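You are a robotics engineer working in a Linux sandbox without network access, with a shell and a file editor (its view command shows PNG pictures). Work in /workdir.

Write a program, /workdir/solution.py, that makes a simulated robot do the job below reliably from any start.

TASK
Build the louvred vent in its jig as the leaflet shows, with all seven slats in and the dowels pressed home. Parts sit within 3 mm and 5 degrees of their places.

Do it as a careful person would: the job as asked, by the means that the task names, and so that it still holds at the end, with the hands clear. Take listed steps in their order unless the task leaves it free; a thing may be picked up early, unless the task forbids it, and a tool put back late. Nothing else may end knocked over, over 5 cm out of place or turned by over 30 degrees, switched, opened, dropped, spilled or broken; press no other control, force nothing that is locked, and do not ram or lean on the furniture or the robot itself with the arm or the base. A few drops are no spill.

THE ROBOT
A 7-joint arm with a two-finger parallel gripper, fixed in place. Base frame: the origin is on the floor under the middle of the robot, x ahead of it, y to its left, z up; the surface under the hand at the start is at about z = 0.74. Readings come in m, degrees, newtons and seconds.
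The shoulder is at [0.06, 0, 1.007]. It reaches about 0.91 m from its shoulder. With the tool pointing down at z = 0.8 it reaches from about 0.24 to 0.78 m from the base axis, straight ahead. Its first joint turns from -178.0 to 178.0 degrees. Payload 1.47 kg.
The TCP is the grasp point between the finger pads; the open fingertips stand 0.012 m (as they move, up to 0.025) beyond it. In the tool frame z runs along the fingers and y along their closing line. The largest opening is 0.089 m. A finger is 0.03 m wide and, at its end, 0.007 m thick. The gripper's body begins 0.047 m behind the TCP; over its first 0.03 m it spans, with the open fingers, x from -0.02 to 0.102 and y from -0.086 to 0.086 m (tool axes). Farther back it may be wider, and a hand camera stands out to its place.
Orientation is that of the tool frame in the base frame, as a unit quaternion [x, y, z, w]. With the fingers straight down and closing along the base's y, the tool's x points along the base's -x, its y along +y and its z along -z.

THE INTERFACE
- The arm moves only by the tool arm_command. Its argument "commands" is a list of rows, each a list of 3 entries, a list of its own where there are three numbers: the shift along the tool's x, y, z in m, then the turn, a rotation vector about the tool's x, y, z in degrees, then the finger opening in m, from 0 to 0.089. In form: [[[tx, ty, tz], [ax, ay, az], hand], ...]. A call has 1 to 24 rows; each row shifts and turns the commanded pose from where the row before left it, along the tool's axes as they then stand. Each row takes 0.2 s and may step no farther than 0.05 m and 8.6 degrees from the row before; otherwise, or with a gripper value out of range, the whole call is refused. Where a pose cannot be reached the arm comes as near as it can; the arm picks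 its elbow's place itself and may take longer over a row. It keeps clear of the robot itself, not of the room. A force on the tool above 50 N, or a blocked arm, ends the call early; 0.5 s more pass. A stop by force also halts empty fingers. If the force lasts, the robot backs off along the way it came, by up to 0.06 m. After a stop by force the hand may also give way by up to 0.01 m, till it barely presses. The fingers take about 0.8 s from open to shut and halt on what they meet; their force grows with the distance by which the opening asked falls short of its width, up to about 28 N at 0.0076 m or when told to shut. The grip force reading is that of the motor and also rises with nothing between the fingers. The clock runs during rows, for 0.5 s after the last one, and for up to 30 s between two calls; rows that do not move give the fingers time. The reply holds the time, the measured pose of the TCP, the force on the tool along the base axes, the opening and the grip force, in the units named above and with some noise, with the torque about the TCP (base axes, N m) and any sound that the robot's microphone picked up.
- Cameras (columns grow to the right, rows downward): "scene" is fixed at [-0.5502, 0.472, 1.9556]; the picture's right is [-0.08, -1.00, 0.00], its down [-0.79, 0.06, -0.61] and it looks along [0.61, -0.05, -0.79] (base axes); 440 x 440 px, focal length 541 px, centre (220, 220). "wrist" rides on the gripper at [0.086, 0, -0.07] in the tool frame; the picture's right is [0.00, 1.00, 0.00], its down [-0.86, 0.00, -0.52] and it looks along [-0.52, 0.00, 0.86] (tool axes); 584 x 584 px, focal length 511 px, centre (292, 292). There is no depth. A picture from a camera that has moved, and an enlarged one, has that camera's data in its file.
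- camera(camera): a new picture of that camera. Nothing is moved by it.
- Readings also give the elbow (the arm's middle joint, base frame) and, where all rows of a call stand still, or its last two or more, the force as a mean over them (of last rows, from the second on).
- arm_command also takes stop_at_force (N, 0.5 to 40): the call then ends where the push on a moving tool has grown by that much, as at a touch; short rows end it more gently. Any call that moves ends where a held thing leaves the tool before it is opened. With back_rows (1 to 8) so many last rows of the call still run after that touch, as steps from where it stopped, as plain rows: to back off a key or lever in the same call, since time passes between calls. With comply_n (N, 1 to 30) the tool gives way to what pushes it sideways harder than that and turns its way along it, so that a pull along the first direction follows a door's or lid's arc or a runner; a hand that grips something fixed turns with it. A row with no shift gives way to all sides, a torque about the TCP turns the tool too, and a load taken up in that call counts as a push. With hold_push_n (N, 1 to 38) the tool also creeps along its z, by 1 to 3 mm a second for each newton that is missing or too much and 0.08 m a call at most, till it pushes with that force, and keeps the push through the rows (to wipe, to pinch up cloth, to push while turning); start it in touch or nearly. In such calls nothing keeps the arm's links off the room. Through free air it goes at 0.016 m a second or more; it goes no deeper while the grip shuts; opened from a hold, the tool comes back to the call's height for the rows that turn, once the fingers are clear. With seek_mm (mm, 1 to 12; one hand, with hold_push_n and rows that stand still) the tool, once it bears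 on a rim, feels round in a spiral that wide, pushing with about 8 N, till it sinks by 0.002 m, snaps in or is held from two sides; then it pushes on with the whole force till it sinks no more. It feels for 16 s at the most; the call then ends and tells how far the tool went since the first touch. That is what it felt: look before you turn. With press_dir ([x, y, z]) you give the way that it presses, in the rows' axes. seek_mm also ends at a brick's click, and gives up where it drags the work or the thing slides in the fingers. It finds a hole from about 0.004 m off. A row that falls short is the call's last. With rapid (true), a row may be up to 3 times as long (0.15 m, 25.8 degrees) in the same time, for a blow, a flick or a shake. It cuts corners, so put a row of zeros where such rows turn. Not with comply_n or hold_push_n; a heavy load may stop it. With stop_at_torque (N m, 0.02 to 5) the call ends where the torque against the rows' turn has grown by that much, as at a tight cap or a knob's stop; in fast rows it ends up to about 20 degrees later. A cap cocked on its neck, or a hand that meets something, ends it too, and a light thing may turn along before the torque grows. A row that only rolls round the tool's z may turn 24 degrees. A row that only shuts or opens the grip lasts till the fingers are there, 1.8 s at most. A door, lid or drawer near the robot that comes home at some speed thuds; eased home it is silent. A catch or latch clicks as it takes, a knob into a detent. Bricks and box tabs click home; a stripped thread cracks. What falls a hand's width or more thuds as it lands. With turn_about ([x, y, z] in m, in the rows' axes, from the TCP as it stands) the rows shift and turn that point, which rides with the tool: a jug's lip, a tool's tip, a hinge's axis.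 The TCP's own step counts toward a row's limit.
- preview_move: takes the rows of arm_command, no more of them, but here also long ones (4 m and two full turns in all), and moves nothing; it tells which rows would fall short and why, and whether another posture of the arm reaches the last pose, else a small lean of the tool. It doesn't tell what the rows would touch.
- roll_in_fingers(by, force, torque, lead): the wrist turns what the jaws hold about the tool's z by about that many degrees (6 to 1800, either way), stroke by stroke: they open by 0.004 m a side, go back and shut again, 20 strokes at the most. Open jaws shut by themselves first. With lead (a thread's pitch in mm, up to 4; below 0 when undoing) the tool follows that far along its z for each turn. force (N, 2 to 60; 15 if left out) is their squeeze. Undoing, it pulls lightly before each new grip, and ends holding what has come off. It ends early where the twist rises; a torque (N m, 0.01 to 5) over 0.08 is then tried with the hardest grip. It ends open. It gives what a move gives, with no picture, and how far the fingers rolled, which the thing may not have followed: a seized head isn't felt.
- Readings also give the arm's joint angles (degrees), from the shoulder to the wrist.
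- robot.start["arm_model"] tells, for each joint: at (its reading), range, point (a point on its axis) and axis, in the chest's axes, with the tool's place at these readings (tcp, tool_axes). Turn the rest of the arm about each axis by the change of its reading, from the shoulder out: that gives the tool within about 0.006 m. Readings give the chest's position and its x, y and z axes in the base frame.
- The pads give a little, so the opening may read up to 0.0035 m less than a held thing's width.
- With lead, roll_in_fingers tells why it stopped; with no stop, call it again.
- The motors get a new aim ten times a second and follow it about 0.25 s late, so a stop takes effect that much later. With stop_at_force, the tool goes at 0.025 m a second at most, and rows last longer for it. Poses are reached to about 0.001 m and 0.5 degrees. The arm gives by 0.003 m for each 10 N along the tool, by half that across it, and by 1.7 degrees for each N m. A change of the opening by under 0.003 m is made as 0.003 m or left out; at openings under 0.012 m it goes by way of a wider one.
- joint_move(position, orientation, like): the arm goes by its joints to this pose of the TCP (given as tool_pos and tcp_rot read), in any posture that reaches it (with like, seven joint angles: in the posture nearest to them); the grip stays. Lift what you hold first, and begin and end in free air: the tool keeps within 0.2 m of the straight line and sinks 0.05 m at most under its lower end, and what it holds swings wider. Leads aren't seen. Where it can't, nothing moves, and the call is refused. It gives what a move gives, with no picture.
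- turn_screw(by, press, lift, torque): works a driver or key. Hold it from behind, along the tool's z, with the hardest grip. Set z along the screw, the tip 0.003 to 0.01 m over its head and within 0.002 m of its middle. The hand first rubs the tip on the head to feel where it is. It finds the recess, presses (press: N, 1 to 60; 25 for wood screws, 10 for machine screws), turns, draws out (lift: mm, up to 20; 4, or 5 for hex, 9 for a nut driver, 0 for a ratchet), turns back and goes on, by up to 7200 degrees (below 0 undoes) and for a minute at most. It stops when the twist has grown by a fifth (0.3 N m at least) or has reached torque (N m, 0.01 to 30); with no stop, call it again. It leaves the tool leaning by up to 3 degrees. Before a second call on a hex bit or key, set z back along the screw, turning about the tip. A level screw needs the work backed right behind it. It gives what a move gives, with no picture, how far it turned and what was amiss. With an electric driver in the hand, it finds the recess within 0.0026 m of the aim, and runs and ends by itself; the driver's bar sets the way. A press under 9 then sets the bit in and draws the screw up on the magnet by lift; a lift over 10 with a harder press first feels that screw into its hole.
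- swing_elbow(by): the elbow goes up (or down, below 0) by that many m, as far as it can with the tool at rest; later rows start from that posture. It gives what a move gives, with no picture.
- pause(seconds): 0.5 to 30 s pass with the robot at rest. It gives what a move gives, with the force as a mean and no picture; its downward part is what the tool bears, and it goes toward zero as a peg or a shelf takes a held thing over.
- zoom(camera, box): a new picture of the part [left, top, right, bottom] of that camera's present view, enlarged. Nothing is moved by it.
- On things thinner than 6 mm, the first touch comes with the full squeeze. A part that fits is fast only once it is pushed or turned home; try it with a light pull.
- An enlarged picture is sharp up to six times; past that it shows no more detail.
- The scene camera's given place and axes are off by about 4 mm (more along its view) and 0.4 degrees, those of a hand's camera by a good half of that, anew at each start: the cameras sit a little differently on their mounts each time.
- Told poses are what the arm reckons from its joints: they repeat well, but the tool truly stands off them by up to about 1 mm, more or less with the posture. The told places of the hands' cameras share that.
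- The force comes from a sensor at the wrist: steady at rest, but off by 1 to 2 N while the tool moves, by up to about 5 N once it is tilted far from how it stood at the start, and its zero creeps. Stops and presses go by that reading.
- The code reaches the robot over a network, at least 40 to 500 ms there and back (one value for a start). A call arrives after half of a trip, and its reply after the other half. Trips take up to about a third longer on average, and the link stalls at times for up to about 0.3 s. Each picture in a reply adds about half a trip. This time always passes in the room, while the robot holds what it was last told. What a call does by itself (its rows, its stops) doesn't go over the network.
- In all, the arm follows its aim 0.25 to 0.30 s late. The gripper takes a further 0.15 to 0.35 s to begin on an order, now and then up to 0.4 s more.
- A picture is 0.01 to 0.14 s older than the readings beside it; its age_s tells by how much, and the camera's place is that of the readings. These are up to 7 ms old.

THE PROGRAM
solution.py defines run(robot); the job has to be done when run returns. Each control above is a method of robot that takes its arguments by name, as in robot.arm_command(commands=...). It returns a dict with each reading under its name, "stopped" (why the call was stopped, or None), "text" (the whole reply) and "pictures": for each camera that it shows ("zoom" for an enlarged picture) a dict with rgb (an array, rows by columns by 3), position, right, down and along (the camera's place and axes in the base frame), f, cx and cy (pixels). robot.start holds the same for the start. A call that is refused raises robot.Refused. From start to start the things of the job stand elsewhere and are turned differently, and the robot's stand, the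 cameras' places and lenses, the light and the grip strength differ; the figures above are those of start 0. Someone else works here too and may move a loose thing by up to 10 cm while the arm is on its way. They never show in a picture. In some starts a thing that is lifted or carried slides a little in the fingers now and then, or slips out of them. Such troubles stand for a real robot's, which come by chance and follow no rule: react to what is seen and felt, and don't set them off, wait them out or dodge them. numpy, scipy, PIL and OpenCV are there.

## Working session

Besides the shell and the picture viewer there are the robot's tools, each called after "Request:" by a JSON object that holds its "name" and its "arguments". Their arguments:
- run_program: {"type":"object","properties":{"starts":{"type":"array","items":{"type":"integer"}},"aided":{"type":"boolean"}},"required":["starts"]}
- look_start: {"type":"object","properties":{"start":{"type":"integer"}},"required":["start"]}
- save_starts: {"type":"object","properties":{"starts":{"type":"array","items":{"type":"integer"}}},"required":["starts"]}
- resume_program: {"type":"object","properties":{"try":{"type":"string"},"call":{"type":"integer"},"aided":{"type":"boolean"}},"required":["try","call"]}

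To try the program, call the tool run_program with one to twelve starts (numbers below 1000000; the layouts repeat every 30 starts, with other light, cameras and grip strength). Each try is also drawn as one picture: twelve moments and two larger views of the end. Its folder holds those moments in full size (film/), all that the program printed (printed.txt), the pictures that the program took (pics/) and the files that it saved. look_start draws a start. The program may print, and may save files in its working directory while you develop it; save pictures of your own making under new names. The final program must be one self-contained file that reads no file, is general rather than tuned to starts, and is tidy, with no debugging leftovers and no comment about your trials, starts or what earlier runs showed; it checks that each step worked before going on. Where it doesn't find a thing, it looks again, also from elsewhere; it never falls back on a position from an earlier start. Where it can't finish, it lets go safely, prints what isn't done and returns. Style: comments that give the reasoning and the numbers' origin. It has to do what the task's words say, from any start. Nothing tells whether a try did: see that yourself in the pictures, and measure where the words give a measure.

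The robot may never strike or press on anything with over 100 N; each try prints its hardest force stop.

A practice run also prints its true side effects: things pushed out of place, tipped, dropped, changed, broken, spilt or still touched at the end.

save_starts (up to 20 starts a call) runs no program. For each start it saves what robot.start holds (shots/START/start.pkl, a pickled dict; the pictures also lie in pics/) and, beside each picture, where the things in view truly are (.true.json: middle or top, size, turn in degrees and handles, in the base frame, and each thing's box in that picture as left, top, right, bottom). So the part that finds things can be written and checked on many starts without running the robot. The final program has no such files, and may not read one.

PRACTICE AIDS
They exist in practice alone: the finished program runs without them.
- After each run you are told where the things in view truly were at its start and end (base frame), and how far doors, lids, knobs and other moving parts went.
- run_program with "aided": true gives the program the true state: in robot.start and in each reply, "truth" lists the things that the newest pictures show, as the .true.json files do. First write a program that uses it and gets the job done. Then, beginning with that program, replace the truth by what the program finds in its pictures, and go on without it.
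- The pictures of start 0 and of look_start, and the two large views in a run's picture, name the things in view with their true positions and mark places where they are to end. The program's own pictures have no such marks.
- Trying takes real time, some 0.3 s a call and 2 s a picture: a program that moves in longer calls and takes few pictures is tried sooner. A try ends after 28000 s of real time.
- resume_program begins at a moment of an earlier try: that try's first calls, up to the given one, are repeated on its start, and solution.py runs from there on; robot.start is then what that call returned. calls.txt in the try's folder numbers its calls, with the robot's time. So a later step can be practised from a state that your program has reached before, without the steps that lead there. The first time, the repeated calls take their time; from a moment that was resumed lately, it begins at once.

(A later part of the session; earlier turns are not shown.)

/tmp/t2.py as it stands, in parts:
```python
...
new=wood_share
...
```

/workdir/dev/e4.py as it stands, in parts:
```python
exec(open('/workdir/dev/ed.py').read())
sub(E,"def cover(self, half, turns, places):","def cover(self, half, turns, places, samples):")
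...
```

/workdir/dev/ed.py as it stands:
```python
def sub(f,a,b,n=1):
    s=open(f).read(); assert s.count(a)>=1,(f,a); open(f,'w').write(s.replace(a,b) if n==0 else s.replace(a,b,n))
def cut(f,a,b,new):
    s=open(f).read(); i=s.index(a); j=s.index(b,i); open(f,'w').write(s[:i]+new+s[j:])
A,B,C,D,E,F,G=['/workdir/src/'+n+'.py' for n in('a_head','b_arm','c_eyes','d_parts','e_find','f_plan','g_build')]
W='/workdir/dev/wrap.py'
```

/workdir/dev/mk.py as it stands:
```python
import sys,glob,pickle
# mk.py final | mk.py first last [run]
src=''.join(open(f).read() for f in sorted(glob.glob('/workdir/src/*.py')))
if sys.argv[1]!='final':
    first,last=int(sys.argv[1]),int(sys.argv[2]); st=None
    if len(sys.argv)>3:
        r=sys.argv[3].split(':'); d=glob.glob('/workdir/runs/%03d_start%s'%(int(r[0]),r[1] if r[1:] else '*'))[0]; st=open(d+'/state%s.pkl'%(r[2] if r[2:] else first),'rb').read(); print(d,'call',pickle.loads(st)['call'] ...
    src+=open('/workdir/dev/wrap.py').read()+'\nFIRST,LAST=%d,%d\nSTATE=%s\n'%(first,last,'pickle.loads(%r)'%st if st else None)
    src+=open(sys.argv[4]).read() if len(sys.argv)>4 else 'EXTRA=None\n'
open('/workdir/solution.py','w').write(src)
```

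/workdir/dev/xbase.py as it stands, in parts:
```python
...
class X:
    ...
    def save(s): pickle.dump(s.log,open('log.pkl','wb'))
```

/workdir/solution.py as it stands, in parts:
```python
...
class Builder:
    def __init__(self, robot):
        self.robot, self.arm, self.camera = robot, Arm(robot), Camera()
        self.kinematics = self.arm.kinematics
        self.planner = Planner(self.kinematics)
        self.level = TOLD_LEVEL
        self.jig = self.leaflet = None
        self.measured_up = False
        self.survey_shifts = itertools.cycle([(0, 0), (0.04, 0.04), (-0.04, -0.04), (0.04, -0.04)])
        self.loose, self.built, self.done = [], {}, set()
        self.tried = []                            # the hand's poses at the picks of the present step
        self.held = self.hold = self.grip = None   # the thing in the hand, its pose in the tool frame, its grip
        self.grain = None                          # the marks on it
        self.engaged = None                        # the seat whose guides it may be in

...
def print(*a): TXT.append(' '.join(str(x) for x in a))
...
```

```bash
cd /workdir; grep -v "^    at\|fit \|bear\|call " runs/062_start54/log.txt | cut -c1-330 | head -40; python dev/mk.py final && cp solution.py solution_63.py && rm -rf src_bak63 && cp -r src src_bak63; awk 'length>120' solution.py | wc -l; diff solution_60.py solution.py; python -c "
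import importlib.util
s=importlib.util.spec_from_file_location('s','/workdir/solution.py'); m=importlib.util.module_from_spec(s); s.loader.exec_module(m); print(len(m.SKEWED_GRIPS))"
```

```text
  frame [('left jamb', array([-0. , 82.1, 23. , -0.1])), ('right jamb', array([ -0.1, -81.6,  23. ,  -0.1]))]
  stage axis 2 onward False 106
TAKE stock pic 1 ['dowel']
STOCK [('cover strip', -26, 678, 747, -143), ('cover strip', 79, 619, 747, 56), ('dowel block', 643, 99, 750, 45), ('slat block', 570, 231, 752, 135), ('dowel', 696, 396, 745, 175)] [490.5 542.1 744.5  49.8]
    SWING 2 [ 37.  62. -21.  50.  40.  63. 107.] [ 27.  60.   0.  52.  20.  59. 114.] [ 27.  60.   0.  52.  20.  59. 114.]
    close see_part pic 9 [-0.2  -0.32  0.    0.    0.   -0.21]
  picked dowel grip [ -0.     0.09  23.89 116.4  116.4  -20.53] cost 1.4 w 0.0321
  set down [158.9 429.2 745.1 -45.1]
  stage axis 2 onward True 106
    close see_part pic 10 [-0.72 -0.36  0.    0.    0.   -0.29]
  picked dowel grip [-20.98   0.    21.19 155.88   0.    90.  ] cost 0.0 w 0.0099
  entered True dowel [ 0.29 -0.88  7.13]
  pressed, left -0.7
  frame [('left jamb', array([ 0.1, 81.6, 23. , -0.1])), ('right jamb', array([  0.1, -82.6,  23. ,  -0.1]))]
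  checked, left -0.1
    SWING 2 [ 70.  47.  25.  75. -21.  63.  41.] [86. 44.  0. 76.  0. 60. 30.] [86. 44.  0. 75.  0. 60. 30.]
    close see_part pic 13 [-0.34  0.06  0.    0.    0.   -0.12]
  picked cover strip grip [ 40.    0.   19.8 180.    0.    0. ] cost 0.8 w 0.0339
    TEXT 627 [73.7, 27.9, -0.3, 99.0, 0.1, 53.0, 23.6] .0, 1.0]] | heard: thud | stopped in row 13: the held thing left the tool; the commanded pose is now the measured one
Trouble: the part slipped out of the fingers.
  frame [('left jamb', array([ 0. , 82.3, 23. , -0.1])), ('right jamb', array([  0. , -81.5,  23. ,  -0.1]))]
TAKE stock pic 16 ['cover strip']
STOCK [('cover strip', 178, 546, 747, 50), ('cover strip', -26, 679, 747, -143), ('dowel block', 643, 99, 750, 45), ('slat block', 570, 231, 752, 135)] [490.4 542.3 744.8  49.8]
    SWING 2 [ 62.  33.  17.  95. -12.  53.  33.] [76. 32.  0. 96.  0. 52. 26.] [76. 32.  0. 95.  0. 52. 26.]
    close see_part pic 24 [ 0.21  0.21  0.    0.    0.   -0.07]
  picked cover strip grip [ 40.    0.   19.8 180.    0.    0. ] cost 0.8 w 0.0339
    grain 0.88 [ 0.17 -0.34 -0.  ]
    hold pic 25 True [ 0.18  0.06 -0.93  0.25]
    grain 0.87 [0.25 0.24 0.03]
    hold pic 26 True [ 0.08  0.04 -0.17 -0.19]
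    seat error -0.8 0.5 0.2
  entered True aim (0, 0, 0) drift [ 0.08 -0.12 -0.02 -0.01]
  frame [('left jamb', array([ 0. , 82.3, 23. , -0.1])), ('right jamb', array([ -0.1, -81.9,  23. ,  -0.1]))]
  checked, left -0.2
    SWING 2 [  89.   48.   18.   70.  -15.   64. -110.] [ 100.   47.    0.   71.    0.   62. -117.] [ 100.   47.    0.   71.   -0.   63. -117.]
    close see_part pic 28 [0.15 0.37 0.   0.   0.   0.04]
  picked cover strip grip [ 40.    0.   19.8 180.    0.    0. ] cost 0.8 w 0.0339
    grain 0.83 [-0.87 -0.4   0.26]
    hold pic 29 True [-0.71  0.26 -0.84  0.36]
    grain 0.84 [-0.52 -0.46  0.28]
0
1114,1115c1114
< # A dowel close by the jig, or far off and lying crosswise, can only be taken by its ends. At the very limit of reach
< # the hand has few headings left and takes them askew: the dowel then either holds by friction or turns to suit it.
---
> # A dowel close by the jig, or far off and lying crosswise, can only be taken by its ends.
1125,1127c1124
<                             (3, 0, 0, 8.2)], yaws=(90, 270))
<             + [grip for skew in (-15, 15, -30, 30, -45, 45) for grip in grips(
<                 DOWEL, [(5 + abs(skew) / 15, 0, lean, 9.2) for lean in (40, 53, 62)], yaws=(90 + skew, 270 + skew))]),
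---
>                             (3, 0, 0, 8.2)], yaws=(90, 270))),
1130a1128,1132
> # At the very limit of reach the hand has few headings left and takes a dowel's ends askew. The dowel may hold by
> # friction or turn to suit the pads, but it may also be squeezed out, so this is the last resort.
> SKEWED_GRIPS = [grip for skew in (-15, 15, -30, 30, -45, 45) for grip in grips(
>     DOWEL, [(abs(skew) / 15, 0, lean, 9.2) for lean in (40, 53, 62)], yaws=(90 + skew, 270 + skew))]
> 
1983a1986,1988
>     def untried(self, T):
>         return not any(np.less(apart(T, other), (0.008, 8)).all() for other in self.tried)
> 
1986,1988c1991
<         fresh = [grip for grip in choices
<                  if not any(np.less(apart(thing.pose @ grip.entry, T), (0.008, 8)).all() for T in self.tried)]
<         return self.planner.takes(thing, fresh, room)
---
>         return self.planner.takes(thing, [grip for grip in choices if self.untried(thing.pose @ grip.entry)], room)
2024,2027c2027,2033
<         return self.stage(thing, upright, 2, FITTING_GRIPS[kind], seat) or thing.stray and (
<             self.stage(thing, tipping, 0, upright)
<             or self.stage(thing, sideways, 1, tipping)
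<             or self.stage(thing, upright + inverted, 2, upright + tipping))
---
>         if self.stage(thing, upright, 2, FITTING_GRIPS[kind], seat):
>             return True
>         if kind is DOWEL and (self.kinematics.radius(thing.pose[:3, 3]) > 0.65 and self.sweep_in(thing)
>                               or self.stage(thing, SKEWED_GRIPS, 2, FITTING_GRIPS[kind], seat)):
>             return True
>         return thing.stray and (self.stage(thing, tipping, 0, upright) or self.stage(thing, sideways, 1, tipping)
>                                 or self.stage(thing, upright + inverted, 2, upright + tipping))
2052a2059,2099
> 
>     def sweeps(self, dowel, room):
>         """(cost, pose, shift) for ways to push a dowel 60 mm with the shut fingertips, from 6 mm behind it.
> 
>         The best go straight inward and meet it with a finger's broad back: ahead of a hand that is rolled
>         a quarter turn, or else to its side.
>         """
>         hand, points = bare_hand(0), apply(dowel.pose, DOWEL.points)
>         outward = self.kinematics.bearing(dowel.pose[:3, 3])
>         for a, lean, roll in itertools.product(range(-60, 61, 10), (20, 30, 38, 45), (90, -90, 0)):
>             T = turn('z', outward + a) @ DOWN @ turn('y', lean) @ turn('z', roll)
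>             tips = apply(T, hand.points)
>             tips = tips[tips[:, 2] < hand.lowest(T) + 0.01]
>             for b in range(-45, 46, 15):
>                 way, offset = -turn('z', outward + b)[:3, 0], points.mean(0) - tips.mean(0)
>                 offset -= way * (((tips + offset) @ way).max() - (points @ way).min() + 0.006)
>                 on_bench = apply(inv(self.bench), dowel.pose[:3, 3] + 0.06 * way)[:2, None] - BENCH
>                 if (on_bench * [1, -1]).min() > 0.08 and gap(points + 0.06 * way + 0.005 * UP, room.boxes) > 0.015:
>                     yield (abs(b) / 25 + abs(a - b if roll else abs(a - b) - 90) / 30,
>                            shift(*offset[:2], self.level + 1.5 * MM - hand.lowest(T)) @ T, 0.06 * way)
> 
>     def sweep_in(self, dowel):
>         """Push a dowel that lies too far off for any grip nearer; returns whether there is a way to do so."""
>         arm, room = self.arm, self.room(dowel)
>         options = [(cost + np.mean([self.planner.stand(shift(*part * by) @ T, UP, room, bare_hand(0))[0]
>                                     for part in (0, 0.5, 1)]), T, by) for cost, T, by in self.sweeps(dowel, room)
>                    if self.untried(T) and self.planner.posture(T, room) is not None]
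>         cost, T, by = min(options, key=lambda option: option[0], default=(np.inf, None, None))
>         if cost == np.inf:
>             return False
>         self.tried.append(T)
>         arm.opening = 0
>         self.travel(raised(T, 0.025))
>         if arm.follow([raised(T, -0.008)], step=0.001, stop_at_force=3):   # feel for the bench
>             arm.follow([raised(arm.measured, 1.5 * MM)], rest=1)
>             arm.follow([shift(*by) @ arm.aim], step=0.004, stop_at_force=6)
>             arm.follow([shift(*-0.1 * by) @ arm.aim])
>         self.rise(0.04)
>         dowel.stray = True
>         self.take_stock([DOWEL])
>         return True
36
```

```bash
cd /workdir && python - <<'E'
exec(open('/workdir/dev/ed.py').read())
sub(G,"# the hand's poses at the picks of the present step","# the hand's poses at the picks and sweeps of the present step")
E
python dev/mk.py final && cp solution.py solution_63.py && rm -rf src_bak63 && cp -r src src_bak63; awk 'length>120' solution.py | wc -l; tail -14 solution.py; python -c "import ast;ast.parse(open('/workdir/solution.py').read())"
```

```text
0


def run(robot):
    builder = Builder(robot)
    try:
        builder.work()
    finally:
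        if builder.to_do():
            with contextlib.suppress(Trouble, robot.Refused):
                builder.free_hand()
                builder.rise(0.1)
            print('Not done: ' + ', '.join(builder.to_do()) + '.')
        else:   # the last check has left the hand 0.2 m over the work
            print('The vent is built.')
```

Request:
{"name": "run_program", "arguments": {"starts": [300,303,306,309,312,315,318,321,324,327]}}

```text
start 300: the program ran to its end; ended at 1313 s after 635 calls; force stops 0; side effects: none; picture: runs/063_start300/film.png
truly, at the start (base frame, m): jamb middle [0.227, 0.441, 0.763], turned -137.0 degrees; end rail middle [0.417, 0.106, 0.763], turned 55.0 degrees; cover strip middle [0.097, 0.594, 0.747], turned -137.0 degrees; jamb middle [0.265, 0.621, 0.763], turned 56.0 degrees; end rail middle [0.543, -0.032, 0.763], turned 167.0 degrees; cover strip middle [0.113, 0.751, 0.747], turned 45.0 degrees; slat middle [0.626, 0.286, 0.773], turned -45.0 degrees; slat middle [0.605, 0.263, 0.773], turned -45.0 degrees; slat middle [0.58, 0.244, 0.773], turned -45.0 degrees; slat middle [0.56, 0.221, 0.773], turned -45.0 degrees; slat middle [0.539, 0.197, 0.773], turned -45.0 degrees; slat middle [0.515, 0.178, 0.773], turned -45.0 degrees; slat middle [0.494, 0.155, 0.773], turned -45.0 degrees; dowel middle [0.357, 0.192, 0.745], turned 132.0 degrees; dowel middle [0.696, 0.191, 0.745], turned -138.0 degrees; dowel middle [0.515, 0.334, 0.745], turned -101.0 degrees
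truly, at the end (base frame, m): jamb middle [0.288, 0.419, 0.775], turned -135.0 degrees; end rail middle [0.254, 0.268, 0.775], turned 45.0 degrees; cover strip middle [0.286, 0.422, 0.805], turned -135.0 degrees; jamb middle [0.404, 0.302, 0.775], turned -135.0 degrees; end rail middle [0.439, 0.453, 0.775], turned -135.0 degrees; cover strip middle [0.407, 0.299, 0.805], turned -135.0 degrees; slat middle [0.412, 0.426, 0.777], turned 135.0 degrees; slat middle [0.39, 0.404, 0.777], turned 135.0 degrees; slat middle [0.368, 0.382, 0.777], turned 135.0 degrees; slat middle [0.347, 0.36, 0.777], turned 135.0 degrees; slat middle [0.324, 0.338, 0.777], turned 135.0 degrees; slat middle [0.302, 0.316, 0.777], turned 135.0 degrees; slat middle [0.281, 0.294, 0.777], turned 135.0 degrees; dowel middle [0.332, 0.225, 0.797], turned -127.0 degrees; dowel middle [0.211, 0.347, 0.797], turned 47.0 degrees; dowel middle [0.36, 0.495, 0.797], turned -129.0 degrees
Trouble: the slat is not where it was.
The vent is built.

start 303: the program ran to its end; ended at 1117 s after 593 calls; force stops 0; side effects: none; picture: runs/063_start303/film.png
truly, at the start (base frame, m): jamb middle [0.239, 0.486, 0.763], turned 38.0 degrees; end rail middle [0.405, 0.096, 0.763], turned -4.0 degrees; cover strip middle [0.176, 0.629, 0.747], turned 43.0 degrees; jamb middle [0.203, 0.553, 0.763], turned -131.0 degrees; end rail middle [0.54, 0.001, 0.763], turned 29.0 degrees; cover strip middle [0.029, 0.729, 0.747], turned 178.0 degrees; slat middle [0.632, 0.269, 0.773], turned -51.0 degrees; slat middle [0.609, 0.248, 0.773], turned -51.0 degrees; slat middle [0.583, 0.231, 0.773], turned -51.0 degrees; slat middle [0.56, 0.21, 0.773], turned -51.0 degrees; slat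 middle [0.537, 0.189, 0.773], turned -51.0 degrees; slat middle [0.511, 0.172, 0.773], turned -51.0 degrees; slat middle [0.488, 0.151, 0.773], turned -51.0 degrees; dowel middle [0.421, 0.248, 0.745], turned 157.0 degrees; dowel middle [0.662, 0.022, 0.745], turned -172.0 degrees; dowel block middle [0.643, 0.099, 0.75], turned -45.0 degrees
truly, at the end (base frame, m): jamb middle [0.289, 0.419, 0.775], turned -135.0 degrees; end rail middle [0.254, 0.268, 0.775], turned 45.0 degrees; cover strip middle [0.286, 0.422, 0.805], turned 45.0 degrees; jamb middle [0.405, 0.303, 0.775], turned -135.0 degrees; end rail middle [0.44, 0.453, 0.775], turned 45.0 degrees; cover strip middle [0.408, 0.3, 0.805], turned 45.0 degrees; slat middle [0.412, 0.426, 0.777], turned 135.0 degrees; slat middle [0.391, 0.404, 0.777], turned 135.0 degrees; slat middle [0.369, 0.382, 0.777], turned 135.0 degrees; slat middle [0.346, 0.361, 0.777], turned 135.0 degrees; slat middle [0.325, 0.339, 0.777], turned 135.0 degrees; slat middle [0.303, 0.316, 0.777], turned 135.0 degrees; slat middle [0.281, 0.295, 0.777], turned 135.0 degrees; dowel middle [0.482, 0.374, 0.797], turned 38.0 degrees; dowel middle [0.333, 0.226, 0.797], turned -132.0 degrees; dowel middle [0.361, 0.496, 0.797], turned -137.0 degrees
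The vent is built.

start 306: the program ran to its end; ended at 1506 s after 722 calls; force stops 0; side effects: none; picture: runs/063_start306/film.png
truly, at the start (base frame, m): jamb middle [0.18, 0.504, 0.763], turned 43.0 degrees; end rail middle [0.322, 0.127, 0.763], turned 43.0 degrees; cover strip middle [0.081, 0.626, 0.747], turned 46.0 degrees; jamb middle [0.173, 0.616, 0.763], turned -144.0 degrees; end rail middle [0.594, -0.031, 0.763], turned 129.0 degrees; cover strip middle [0.006, 0.665, 0.747], turned -133.0 degrees; slat middle [0.601, 0.332, 0.773], turned -52.0 degrees; slat middle [0.578, 0.311, 0.773], turned -52.0 degrees; slat middle [0.551, 0.295, 0.773], turned -52.0 degrees; slat middle [0.528, 0.274, 0.773], turned -52.0 degrees; slat middle [0.504, 0.253, 0.773], turned -52.0 degrees; slat middle [0.478, 0.237, 0.773], turned -52.0 degrees; slat middle [0.454, 0.217, 0.773], turned -52.0 degrees; dowel middle [0.522, 0.129, 0.745], turned -5.0 degrees; dowel middle [0.718, 0.211, 0.745], turned -132.0 degrees; dowel middle [0.364, 0.219, 0.745], turned 100.0 degrees
truly, at the end (base frame, m): jamb middle [0.253, 0.454, 0.775], turned -135.0 degrees; end rail middle [0.219, 0.303, 0.775], turned 45.0 degrees; cover strip middle [0.251, 0.457, 0.805], turned 45.0 degrees; jamb middle [0.369, 0.337, 0.775], turned -135.0 degrees; end rail middle [0.404, 0.488, 0.775], turned -135.0 degrees; cover strip middle [0.372, 0.335, 0.805], turned -135.0 degrees; slat middle [0.377, 0.461, 0.777], turned 135.0 degrees; slat middle [0.355, 0.439, 0.777], turned 135.0 degrees; slat middle [0.333, 0.417, 0.777], turned 135.0 degrees; slat middle [0.311, 0.395, 0.777], turned 135.0 degrees; slat middle [0.289, 0.374, 0.777], turned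 135.0 degrees; slat middle [0.267, 0.352, 0.777], turned 135.0 degrees; slat middle [0.245, 0.33, 0.777], turned 135.0 degrees; dowel middle [0.177, 0.382, 0.797], turned 42.0 degrees; dowel middle [0.325, 0.531, 0.797], turned 45.0 degrees; dowel middle [0.446, 0.409, 0.797], turned -168.0 degrees
Trouble: the part slipped out of the fingers.
Trouble: the part slipped out of the fingers.
Trouble: the part slipped out of the fingers.
The vent is built.

start 309: the program ran to its end; ended at 1209 s after 624 calls; force stops 0; side effects: none; picture: runs/063_start309/film.png
truly, at the start (base frame, m): jamb middle [0.182, 0.61, 0.763], turned -137.0 degrees; end rail middle [0.559, 0.09, 0.763], turned 132.0 degrees; cover strip middle [0.041, 0.738, 0.747], turned 48.0 degrees; jamb middle [0.079, 0.678, 0.763], turned -141.0 degrees; end rail middle [0.33, 0.271, 0.763], turned 24.0 degrees; cover strip middle [-0.021, 0.77, 0.747], turned 43.0 degrees; slat middle [0.54, 0.424, 0.773], turned -54.0 degrees; slat middle [0.517, 0.404, 0.773], turned -54.0 degrees; slat middle [0.489, 0.389, 0.773], turned -54.0 degrees; slat middle [0.466, 0.369, 0.773], turned -54.0 degrees; slat middle [0.442, 0.349, 0.773], turned -54.0 degrees; slat middle [0.415, 0.334, 0.773], turned -54.0 degrees; slat middle [0.391, 0.314, 0.773], turned -54.0 degrees; dowel middle [0.235, 0.276, 0.745], turned -98.0 degrees; dowel middle [0.674, 0.445, 0.745], turned 135.0 degrees; dowel middle [0.585, 0.569, 0.745], turned -126.0 degrees
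truly, at the end (base frame, m): jamb middle [0.218, 0.56, 0.775], turned -135.0 degrees; end rail middle [0.369, 0.595, 0.775], turned -135.0 degrees; cover strip middle [0.215, 0.563, 0.805], turned 45.0 degrees; jamb middle [0.334, 0.444, 0.775], turned -135.0 degrees; end rail middle [0.183, 0.409, 0.775], turned 45.0 degrees; cover strip middle [0.337, 0.442, 0.805], turned 45.0 degrees; slat middle [0.342, 0.568, 0.777], turned 135.0 degrees; slat middle [0.32, 0.546, 0.777], turned 135.0 degrees; slat middle [0.298, 0.524, 0.777], turned 135.0 degrees; slat middle [0.276, 0.502, 0.777], turned 135.0 degrees; slat middle [0.254, 0.48, 0.777], turned 135.0 degrees; slat middle [0.232, 0.458, 0.777], turned 135.0 degrees; slat middle [0.21, 0.436, 0.777], turned 135.0 degrees; dowel middle [0.141, 0.489, 0.797], turned -141.0 degrees; dowel middle [0.263, 0.367, 0.797], turned 42.0 degrees; dowel middle [0.411, 0.516, 0.797], turned 47.0 degrees
Trouble: the fingers met something beside the right jamb.
The vent is built.

start 312: the program ran to its end; ended at 1079 s after 581 calls; force stops 0; side effects: none; picture: runs/063_start312/film.png
truly, at the start (base frame, m): jamb middle [0.407, 0.156, 0.763], turned 177.0 degrees; end rail middle [0.305, -0.228, 0.763], turned 8.0 degrees; cover strip middle [0.564, 0.335, 0.747], turned 179.0 degrees; jamb middle [0.453, 0.256, 0.763], turned -178.0 degrees; end rail middle [0.354, -0.194, 0.763], turned -1.0 degrees; cover strip middle [0.576, 0.44, 0.747], turned -4.0 degrees; slat middle [0.603, -0.215, 0.773], turned -87.0 degrees; slat middle [0.572, -0.219, 0.773], turned -87.0 degrees; slat middle [0.541, -0.216, 0.773], turned -87.0 degrees; slat middle [0.51, -0.22, 0.773], turned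 -87.0 degrees; slat middle [0.48, -0.223, 0.773], turned -87.0 degrees; slat middle [0.448, -0.221, 0.773], turned -87.0 degrees; slat middle [0.418, -0.224, 0.773], turned -87.0 degrees; dowel middle [0.363, -0.416, 0.745], turned -141.0 degrees; dowel middle [0.26, -0.259, 0.745], turned 166.0 degrees; dowel middle [0.581, -0.421, 0.745], turned 13.0 degrees
truly, at the end (base frame, m): jamb middle [0.45, 0.092, 0.775], turned 180.0 degrees; end rail middle [0.319, 0.01, 0.775], turned 0.0 degrees; cover strip middle [0.45, 0.096, 0.805], turned 180.0 degrees; jamb middle [0.45, -0.073, 0.775], turned 180.0 degrees; end rail middle [0.581, 0.01, 0.775], turned 0.0 degrees; cover strip middle [0.45, -0.076, 0.805], turned 180.0 degrees; slat middle [0.543, 0.009, 0.777], turned 90.0 degrees; slat middle [0.512, 0.009, 0.777], turned 90.0 degrees; slat middle [0.481, 0.01, 0.777], turned 90.0 degrees; slat middle [0.45, 0.01, 0.777], turned 90.0 degrees; slat middle [0.419, 0.01, 0.777], turned 90.0 degrees; slat middle [0.388, 0.009, 0.777], turned 90.0 degrees; slat middle [0.357, 0.009, 0.777], turned 90.0 degrees; dowel middle [0.555, -0.076, 0.797], turned -115.0 degrees; dowel middle [0.345, 0.096, 0.797], turned -178.0 degrees; dowel middle [0.345, -0.076, 0.797], turned -8.0 degrees
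Trouble: the fingers did not close on the dowel.
The vent is built.

start 315: the program ran to its end; ended at 1146 s after 600 calls; force stops 0; side effects: none; picture: runs/063_start315/film.png
truly, at the start (base frame, m): jamb middle [0.479, 0.43, 0.763], turned 8.0 degrees; end rail middle [0.403, -0.203, 0.763], turned -179.0 degrees; cover strip middle [0.5, 0.585, 0.747], turned 1.0 degrees; jamb middle [0.476, 0.529, 0.763], turned 177.0 degrees; end rail middle [0.392, 0.019, 0.763], turned 18.0 degrees; cover strip middle [0.558, 0.695, 0.747], turned 174.0 degrees; slat middle [0.647, 0.067, 0.773], turned -81.0 degrees; slat middle [0.617, 0.06, 0.773], turned -81.0 degrees; slat middle [0.586, 0.059, 0.773], turned -81.0 degrees; slat middle [0.556, 0.052, 0.773], turned -81.0 degrees; slat middle [0.525, 0.045, 0.773], turned -81.0 degrees; slat middle [0.494, 0.044, 0.773], turned -81.0 degrees; slat middle [0.464, 0.037, 0.773], turned -81.0 degrees; dowel middle [0.332, 0.128, 0.745], turned -136.0 degrees; dowel middle [0.737, 0.003, 0.745], turned 136.0 degrees; dowel middle [0.741, -0.101, 0.745], turned 107.0 degrees
truly, at the end (base frame, m): jamb middle [0.5, 0.342, 0.775], turned 180.0 degrees; end rail middle [0.631, 0.259, 0.775], turned -180.0 degrees; cover strip middle [0.5, 0.345, 0.805], turned 0.0 degrees; jamb middle [0.501, 0.178, 0.775], turned 180.0 degrees; end rail middle [0.369, 0.259, 0.775], turned 0.0 degrees; cover strip middle [0.501, 0.174, 0.805], turned 180.0 degrees; slat middle [0.593, 0.259, 0.777], turned 90.0 degrees; slat middle [0.562, 0.259, 0.777], turned 90.0 degrees; slat middle [0.531, 0.26, 0.777], turned 90.0 degrees; slat middle [0.5, 0.259, 0.777], turned 90.0 degrees; slat middle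 [0.469, 0.259, 0.777], turned 90.0 degrees; slat middle [0.438, 0.259, 0.777], turned 90.0 degrees; slat middle [0.407, 0.26, 0.777], turned 90.0 degrees; dowel middle [0.395, 0.346, 0.797], turned 174.0 degrees; dowel middle [0.605, 0.345, 0.797], turned -157.0 degrees; dowel middle [0.396, 0.174, 0.797], turned -9.0 degrees
The vent is built.

start 318: the program ran to its end; ended at 1113 s after 551 calls; force stops 0; side effects: none; picture: runs/063_start318/film.png
truly, at the start (base frame, m): jamb middle [0.201, 0.46, 0.763], turned -126.0 degrees; end rail middle [0.415, 0.076, 0.763], turned 36.0 degrees; cover strip middle [0.117, 0.59, 0.747], turned 46.0 degrees; jamb middle [0.198, 0.575, 0.763], turned -131.0 degrees; end rail middle [0.454, 0.167, 0.763], turned 28.0 degrees; cover strip middle [0.069, 0.635, 0.747], turned 40.0 degrees; slat middle [0.628, 0.348, 0.773], turned -42.0 degrees; slat middle [0.609, 0.324, 0.773], turned -42.0 degrees; slat middle [0.585, 0.303, 0.773], turned -42.0 degrees; slat middle [0.566, 0.279, 0.773], turned -42.0 degrees; slat middle [0.546, 0.255, 0.773], turned -42.0 degrees; slat middle [0.523, 0.235, 0.773], turned -42.0 degrees; slat middle [0.503, 0.211, 0.773], turned -42.0 degrees; dowel middle [0.619, 0.148, 0.745], turned 17.0 degrees; dowel middle [0.759, 0.305, 0.745], turned 136.0 degrees; dowel middle [0.562, 0.091, 0.745], turned -84.0 degrees
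truly, at the end (base frame, m): jamb middle [0.289, 0.419, 0.775], turned -135.0 degrees; end rail middle [0.254, 0.268, 0.775], turned 45.0 degrees; cover strip middle [0.286, 0.422, 0.805], turned 45.0 degrees; jamb middle [0.405, 0.303, 0.775], turned -135.0 degrees; end rail middle [0.439, 0.453, 0.775], turned 45.0 degrees; cover strip middle [0.408, 0.3, 0.805], turned 45.0 degrees; slat middle [0.412, 0.427, 0.777], turned 135.0 degrees; slat middle [0.39, 0.405, 0.777], turned 135.0 degrees; slat middle [0.369, 0.382, 0.777], turned 135.0 degrees; slat middle [0.347, 0.361, 0.777], turned 135.0 degrees; slat middle [0.325, 0.338, 0.777], turned 135.0 degrees; slat middle [0.303, 0.316, 0.777], turned 135.0 degrees; slat middle [0.281, 0.295, 0.777], turned 135.0 degrees; dowel middle [0.361, 0.496, 0.797], turned -129.0 degrees; dowel middle [0.333, 0.226, 0.797], turned 45.0 degrees; dowel middle [0.482, 0.375, 0.797], turned -133.0 degrees
The vent is built.

start 321: the program ran to its end; ended at 1187 s after 604 calls; force stops 0; side effects: none; picture: runs/063_start321/film.png
truly, at the start (base frame, m): jamb middle [0.396, 0.259, 0.763], turned -179.0 degrees; end rail middle [0.255, 0.122, 0.763], turned 2.0 degrees; cover strip middle [0.468, 0.441, 0.747], turned -1.0 degrees; jamb middle [0.425, 0.375, 0.763], turned 174.0 degrees; end rail middle [0.343, -0.332, 0.763], turned 155.0 degrees; cover strip middle [0.464, 0.588, 0.747], turned 20.0 degrees; slat middle [0.567, -0.125, 0.773], turned -90.0 degrees; slat middle [0.536, -0.127, 0.773], turned -90.0 degrees; slat middle [0.505, -0.124, 0.773], turned -90.0 degrees; slat middle [0.474, -0.126, 0.773], turned -90.0 degrees; slat middle [0.443, -0.128, 0.773], turned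 -90.0 degrees; slat middle [0.412, -0.124, 0.773], turned -90.0 degrees; slat middle [0.381, -0.127, 0.773], turned -90.0 degrees; dowel middle [0.349, -0.045, 0.745], turned 178.0 degrees; dowel middle [0.661, -0.156, 0.745], turned -143.0 degrees; dowel middle [0.325, -0.096, 0.745], turned 101.0 degrees
truly, at the end (base frame, m): jamb middle [0.45, 0.192, 0.775], turned 180.0 degrees; end rail middle [0.319, 0.11, 0.775], turned 0.0 degrees; cover strip middle [0.451, 0.196, 0.805], turned 0.0 degrees; jamb middle [0.45, 0.028, 0.775], turned 180.0 degrees; end rail middle [0.581, 0.11, 0.775], turned 180.0 degrees; cover strip middle [0.45, 0.024, 0.805], turned 180.0 degrees; slat middle [0.543, 0.109, 0.777], turned 90.0 degrees; slat middle [0.512, 0.11, 0.777], turned 90.0 degrees; slat middle [0.481, 0.109, 0.777], turned 90.0 degrees; slat middle [0.45, 0.11, 0.777], turned 90.0 degrees; slat middle [0.419, 0.11, 0.777], turned 90.0 degrees; slat middle [0.388, 0.11, 0.777], turned 90.0 degrees; slat middle [0.357, 0.11, 0.777], turned 90.0 degrees; dowel middle [0.345, 0.024, 0.797], turned 170.0 degrees; dowel middle [0.345, 0.196, 0.797], turned 4.0 degrees; dowel middle [0.555, 0.196, 0.797], turned 25.0 degrees
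Trouble: the fingers did not close on the dowel.
The vent is built.

start 324: the program ran to its end; ended at 1201 s after 648 calls; force stops 0; side effects: none; picture: runs/063_start324/film.png
truly, at the start (base frame, m): jamb middle [0.238, 0.489, 0.763], turned -149.0 degrees; end rail middle [0.368, 0.186, 0.763], turned -37.0 degrees; cover strip middle [-0.025, 0.678, 0.747], turned 37.0 degrees; jamb middle [0.157, 0.541, 0.763], turned -129.0 degrees; end rail middle [0.466, 0.121, 0.763], turned 46.0 degrees; cover strip middle [0.08, 0.619, 0.747], turned -124.0 degrees; slat middle [0.637, 0.298, 0.773], turned -45.0 degrees; slat middle [0.617, 0.275, 0.773], turned -45.0 degrees; slat middle [0.592, 0.255, 0.773], turned -45.0 degrees; slat middle [0.572, 0.232, 0.773], turned -45.0 degrees; slat middle [0.551, 0.209, 0.773], turned -45.0 degrees; slat middle [0.527, 0.189, 0.773], turned -45.0 degrees; slat middle [0.506, 0.166, 0.773], turned -45.0 degrees; dowel middle [0.413, 0.063, 0.745], turned -14.0 degrees; dowel middle [0.473, 0.049, 0.745], turned -40.0 degrees; dowel block middle [0.643, 0.099, 0.75], turned -45.0 degrees
truly, at the end (base frame, m): jamb middle [0.288, 0.419, 0.775], turned -135.0 degrees; end rail middle [0.254, 0.268, 0.775], turned 45.0 degrees; cover strip middle [0.408, 0.3, 0.805], turned -135.0 degrees; jamb middle [0.405, 0.303, 0.775], turned -135.0 degrees; end rail middle [0.439, 0.453, 0.775], turned 45.0 degrees; cover strip middle [0.286, 0.422, 0.805], turned -135.0 degrees; slat middle [0.413, 0.426, 0.777], turned 135.0 degrees; slat middle [0.39, 0.405, 0.777], turned 135.0 degrees; slat middle [0.369, 0.382, 0.777], turned 135.0 degrees; slat middle [0.347, 0.361, 0.777], turned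 135.0 degrees; slat middle [0.325, 0.338, 0.777], turned 135.0 degrees; slat middle [0.303, 0.317, 0.777], turned 135.0 degrees; slat middle [0.281, 0.294, 0.777], turned 135.0 degrees; dowel middle [0.482, 0.374, 0.797], turned -150.0 degrees; dowel middle [0.212, 0.347, 0.797], turned 50.0 degrees; dowel middle [0.36, 0.496, 0.797], turned 47.0 degrees
Trouble: the dowel is not where it was.
The vent is built.

start 327: the program ran to its end; ended at 1748 s after 791 calls; force stops 0; side effects: none; picture: runs/063_start327/film.png
truly, at the start (base frame, m): jamb middle [0.426, 0.177, 0.763], turned 172.0 degrees; end rail middle [0.306, -0.181, 0.763], turned -155.0 degrees; cover strip middle [0.458, 0.317, 0.747], turned -2.0 degrees; jamb middle [0.453, 0.252, 0.763], turned 177.0 degrees; end rail middle [0.78, -0.2, 0.763], turned 28.0 degrees; cover strip middle [0.475, 0.501, 0.747], turned 22.0 degrees; slat middle [0.595, -0.24, 0.773], turned -90.0 degrees; slat middle [0.564, -0.242, 0.773], turned -90.0 degrees; slat middle [0.533, -0.238, 0.773], turned -90.0 degrees; slat middle [0.502, -0.24, 0.773], turned -90.0 degrees; slat middle [0.471, -0.242, 0.773], turned -90.0 degrees; slat middle [0.44, -0.238, 0.773], turned -90.0 degrees; slat middle [0.409, -0.24, 0.773], turned -90.0 degrees; dowel middle [0.368, -0.312, 0.745], turned -171.0 degrees; dowel middle [0.315, -0.306, 0.745], turned 51.0 degrees; dowel middle [0.27, -0.393, 0.745], turned 142.0 degrees
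truly, at the end (base frame, m): jamb middle [0.45, 0.092, 0.775], turned -180.0 degrees; end rail middle [0.319, 0.009, 0.775], turned -180.0 degrees; cover strip middle [0.451, 0.095, 0.805], turned 0.0 degrees; jamb middle [0.45, -0.073, 0.775], turned 180.0 degrees; end rail middle [0.581, 0.009, 0.775], turned 0.0 degrees; cover strip middle [0.45, -0.076, 0.805], turned 0.0 degrees; slat middle [0.543, 0.009, 0.777], turned -90.0 degrees; slat middle [0.512, 0.01, 0.777], turned 90.0 degrees; slat middle [0.481, 0.009, 0.777], turned 90.0 degrees; slat middle [0.45, 0.009, 0.777], turned 90.0 degrees; slat middle [0.419, 0.009, 0.777], turned 90.0 degrees; slat middle [0.388, 0.009, 0.777], turned 90.0 degrees; slat middle [0.357, 0.009, 0.777], turned 90.0 degrees; dowel middle [0.345, 0.095, 0.797], turned -9.0 degrees; dowel middle [0.345, -0.076, 0.797], turned 132.0 degrees; dowel middle [0.555, 0.096, 0.797], turned 179.0 degrees
Trouble: the part slipped out of the fingers.
Trouble: the slat 7 does not go in.
Trouble: the fingers did not close on the dowel.
The vent is built.
```

```bash
cd /workdir && python - <<'E'
from PIL import Image, ImageDraw
S=[300,303,306,309,312,315,318,321,324,327]
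im=Image.new('RGB',(2000,800))
for i,s in enumerate(S):
    c=Image.open(f'runs/063_start{s}/film.png').crop((760,600,1160,1000)); ImageDraw.Draw(c).text((5,5),str(s),fill=(255,255,255)); im.paste(c,(400*(i%5),400*(i//5)))
im.save('/tmp/m.png')
E
cmp solution.py solution_63.py && cmp solution.py runs/063_start300/solution.py && echo same
```

```text
same
```

View /tmp/m.png

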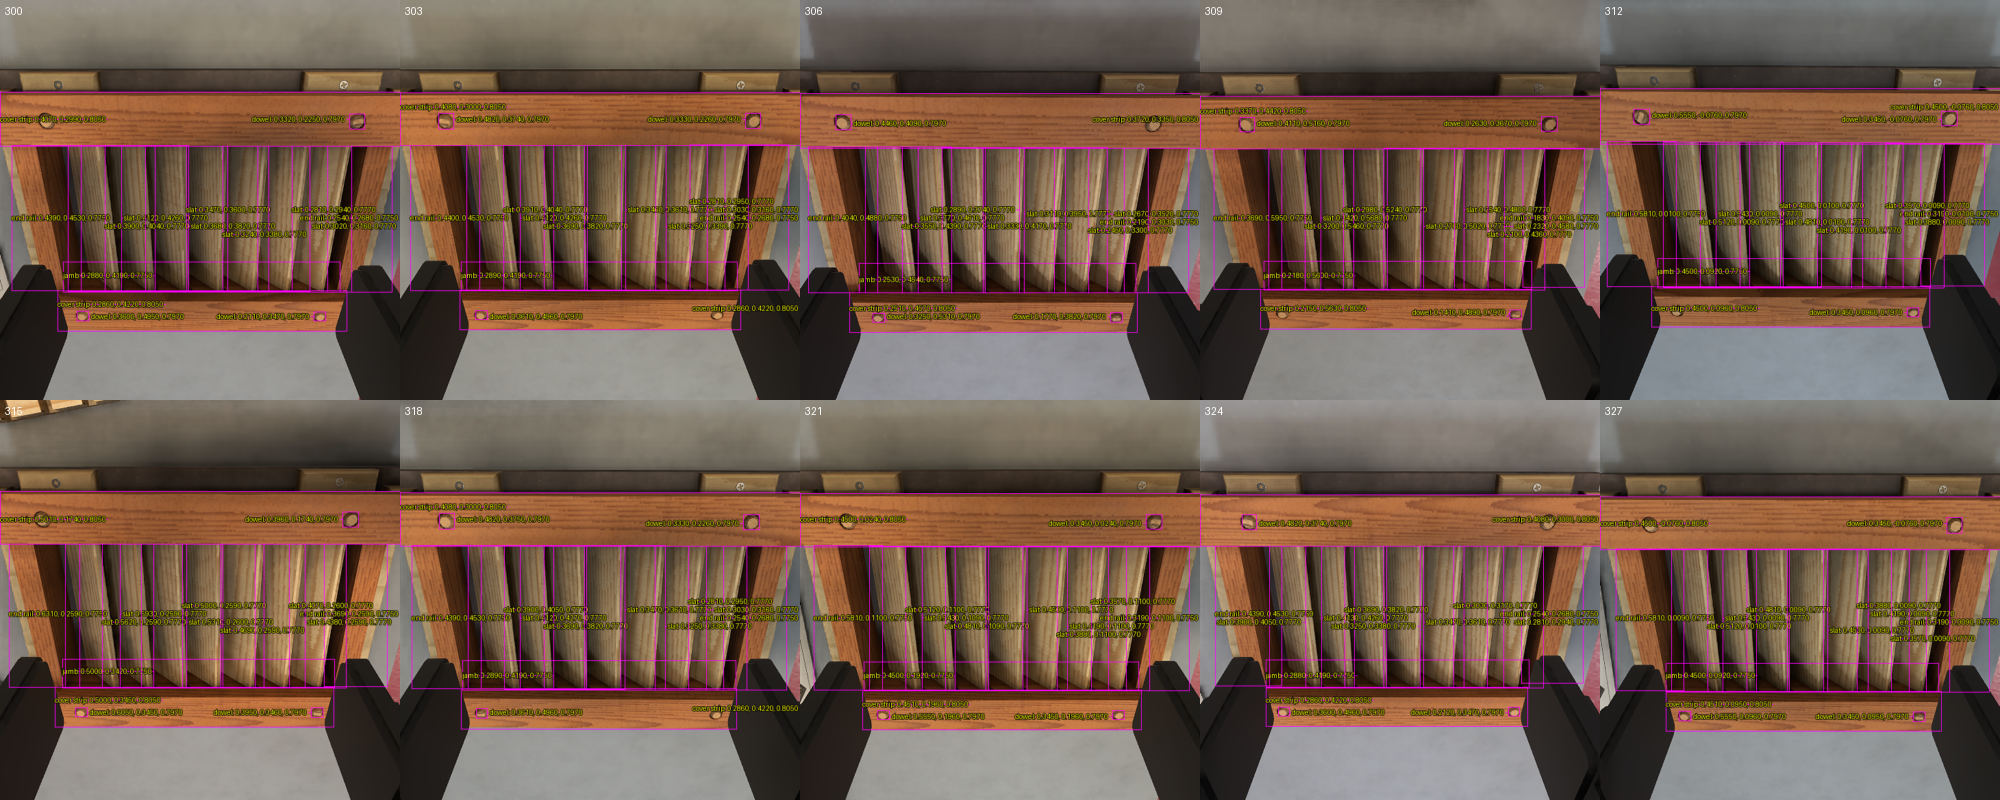

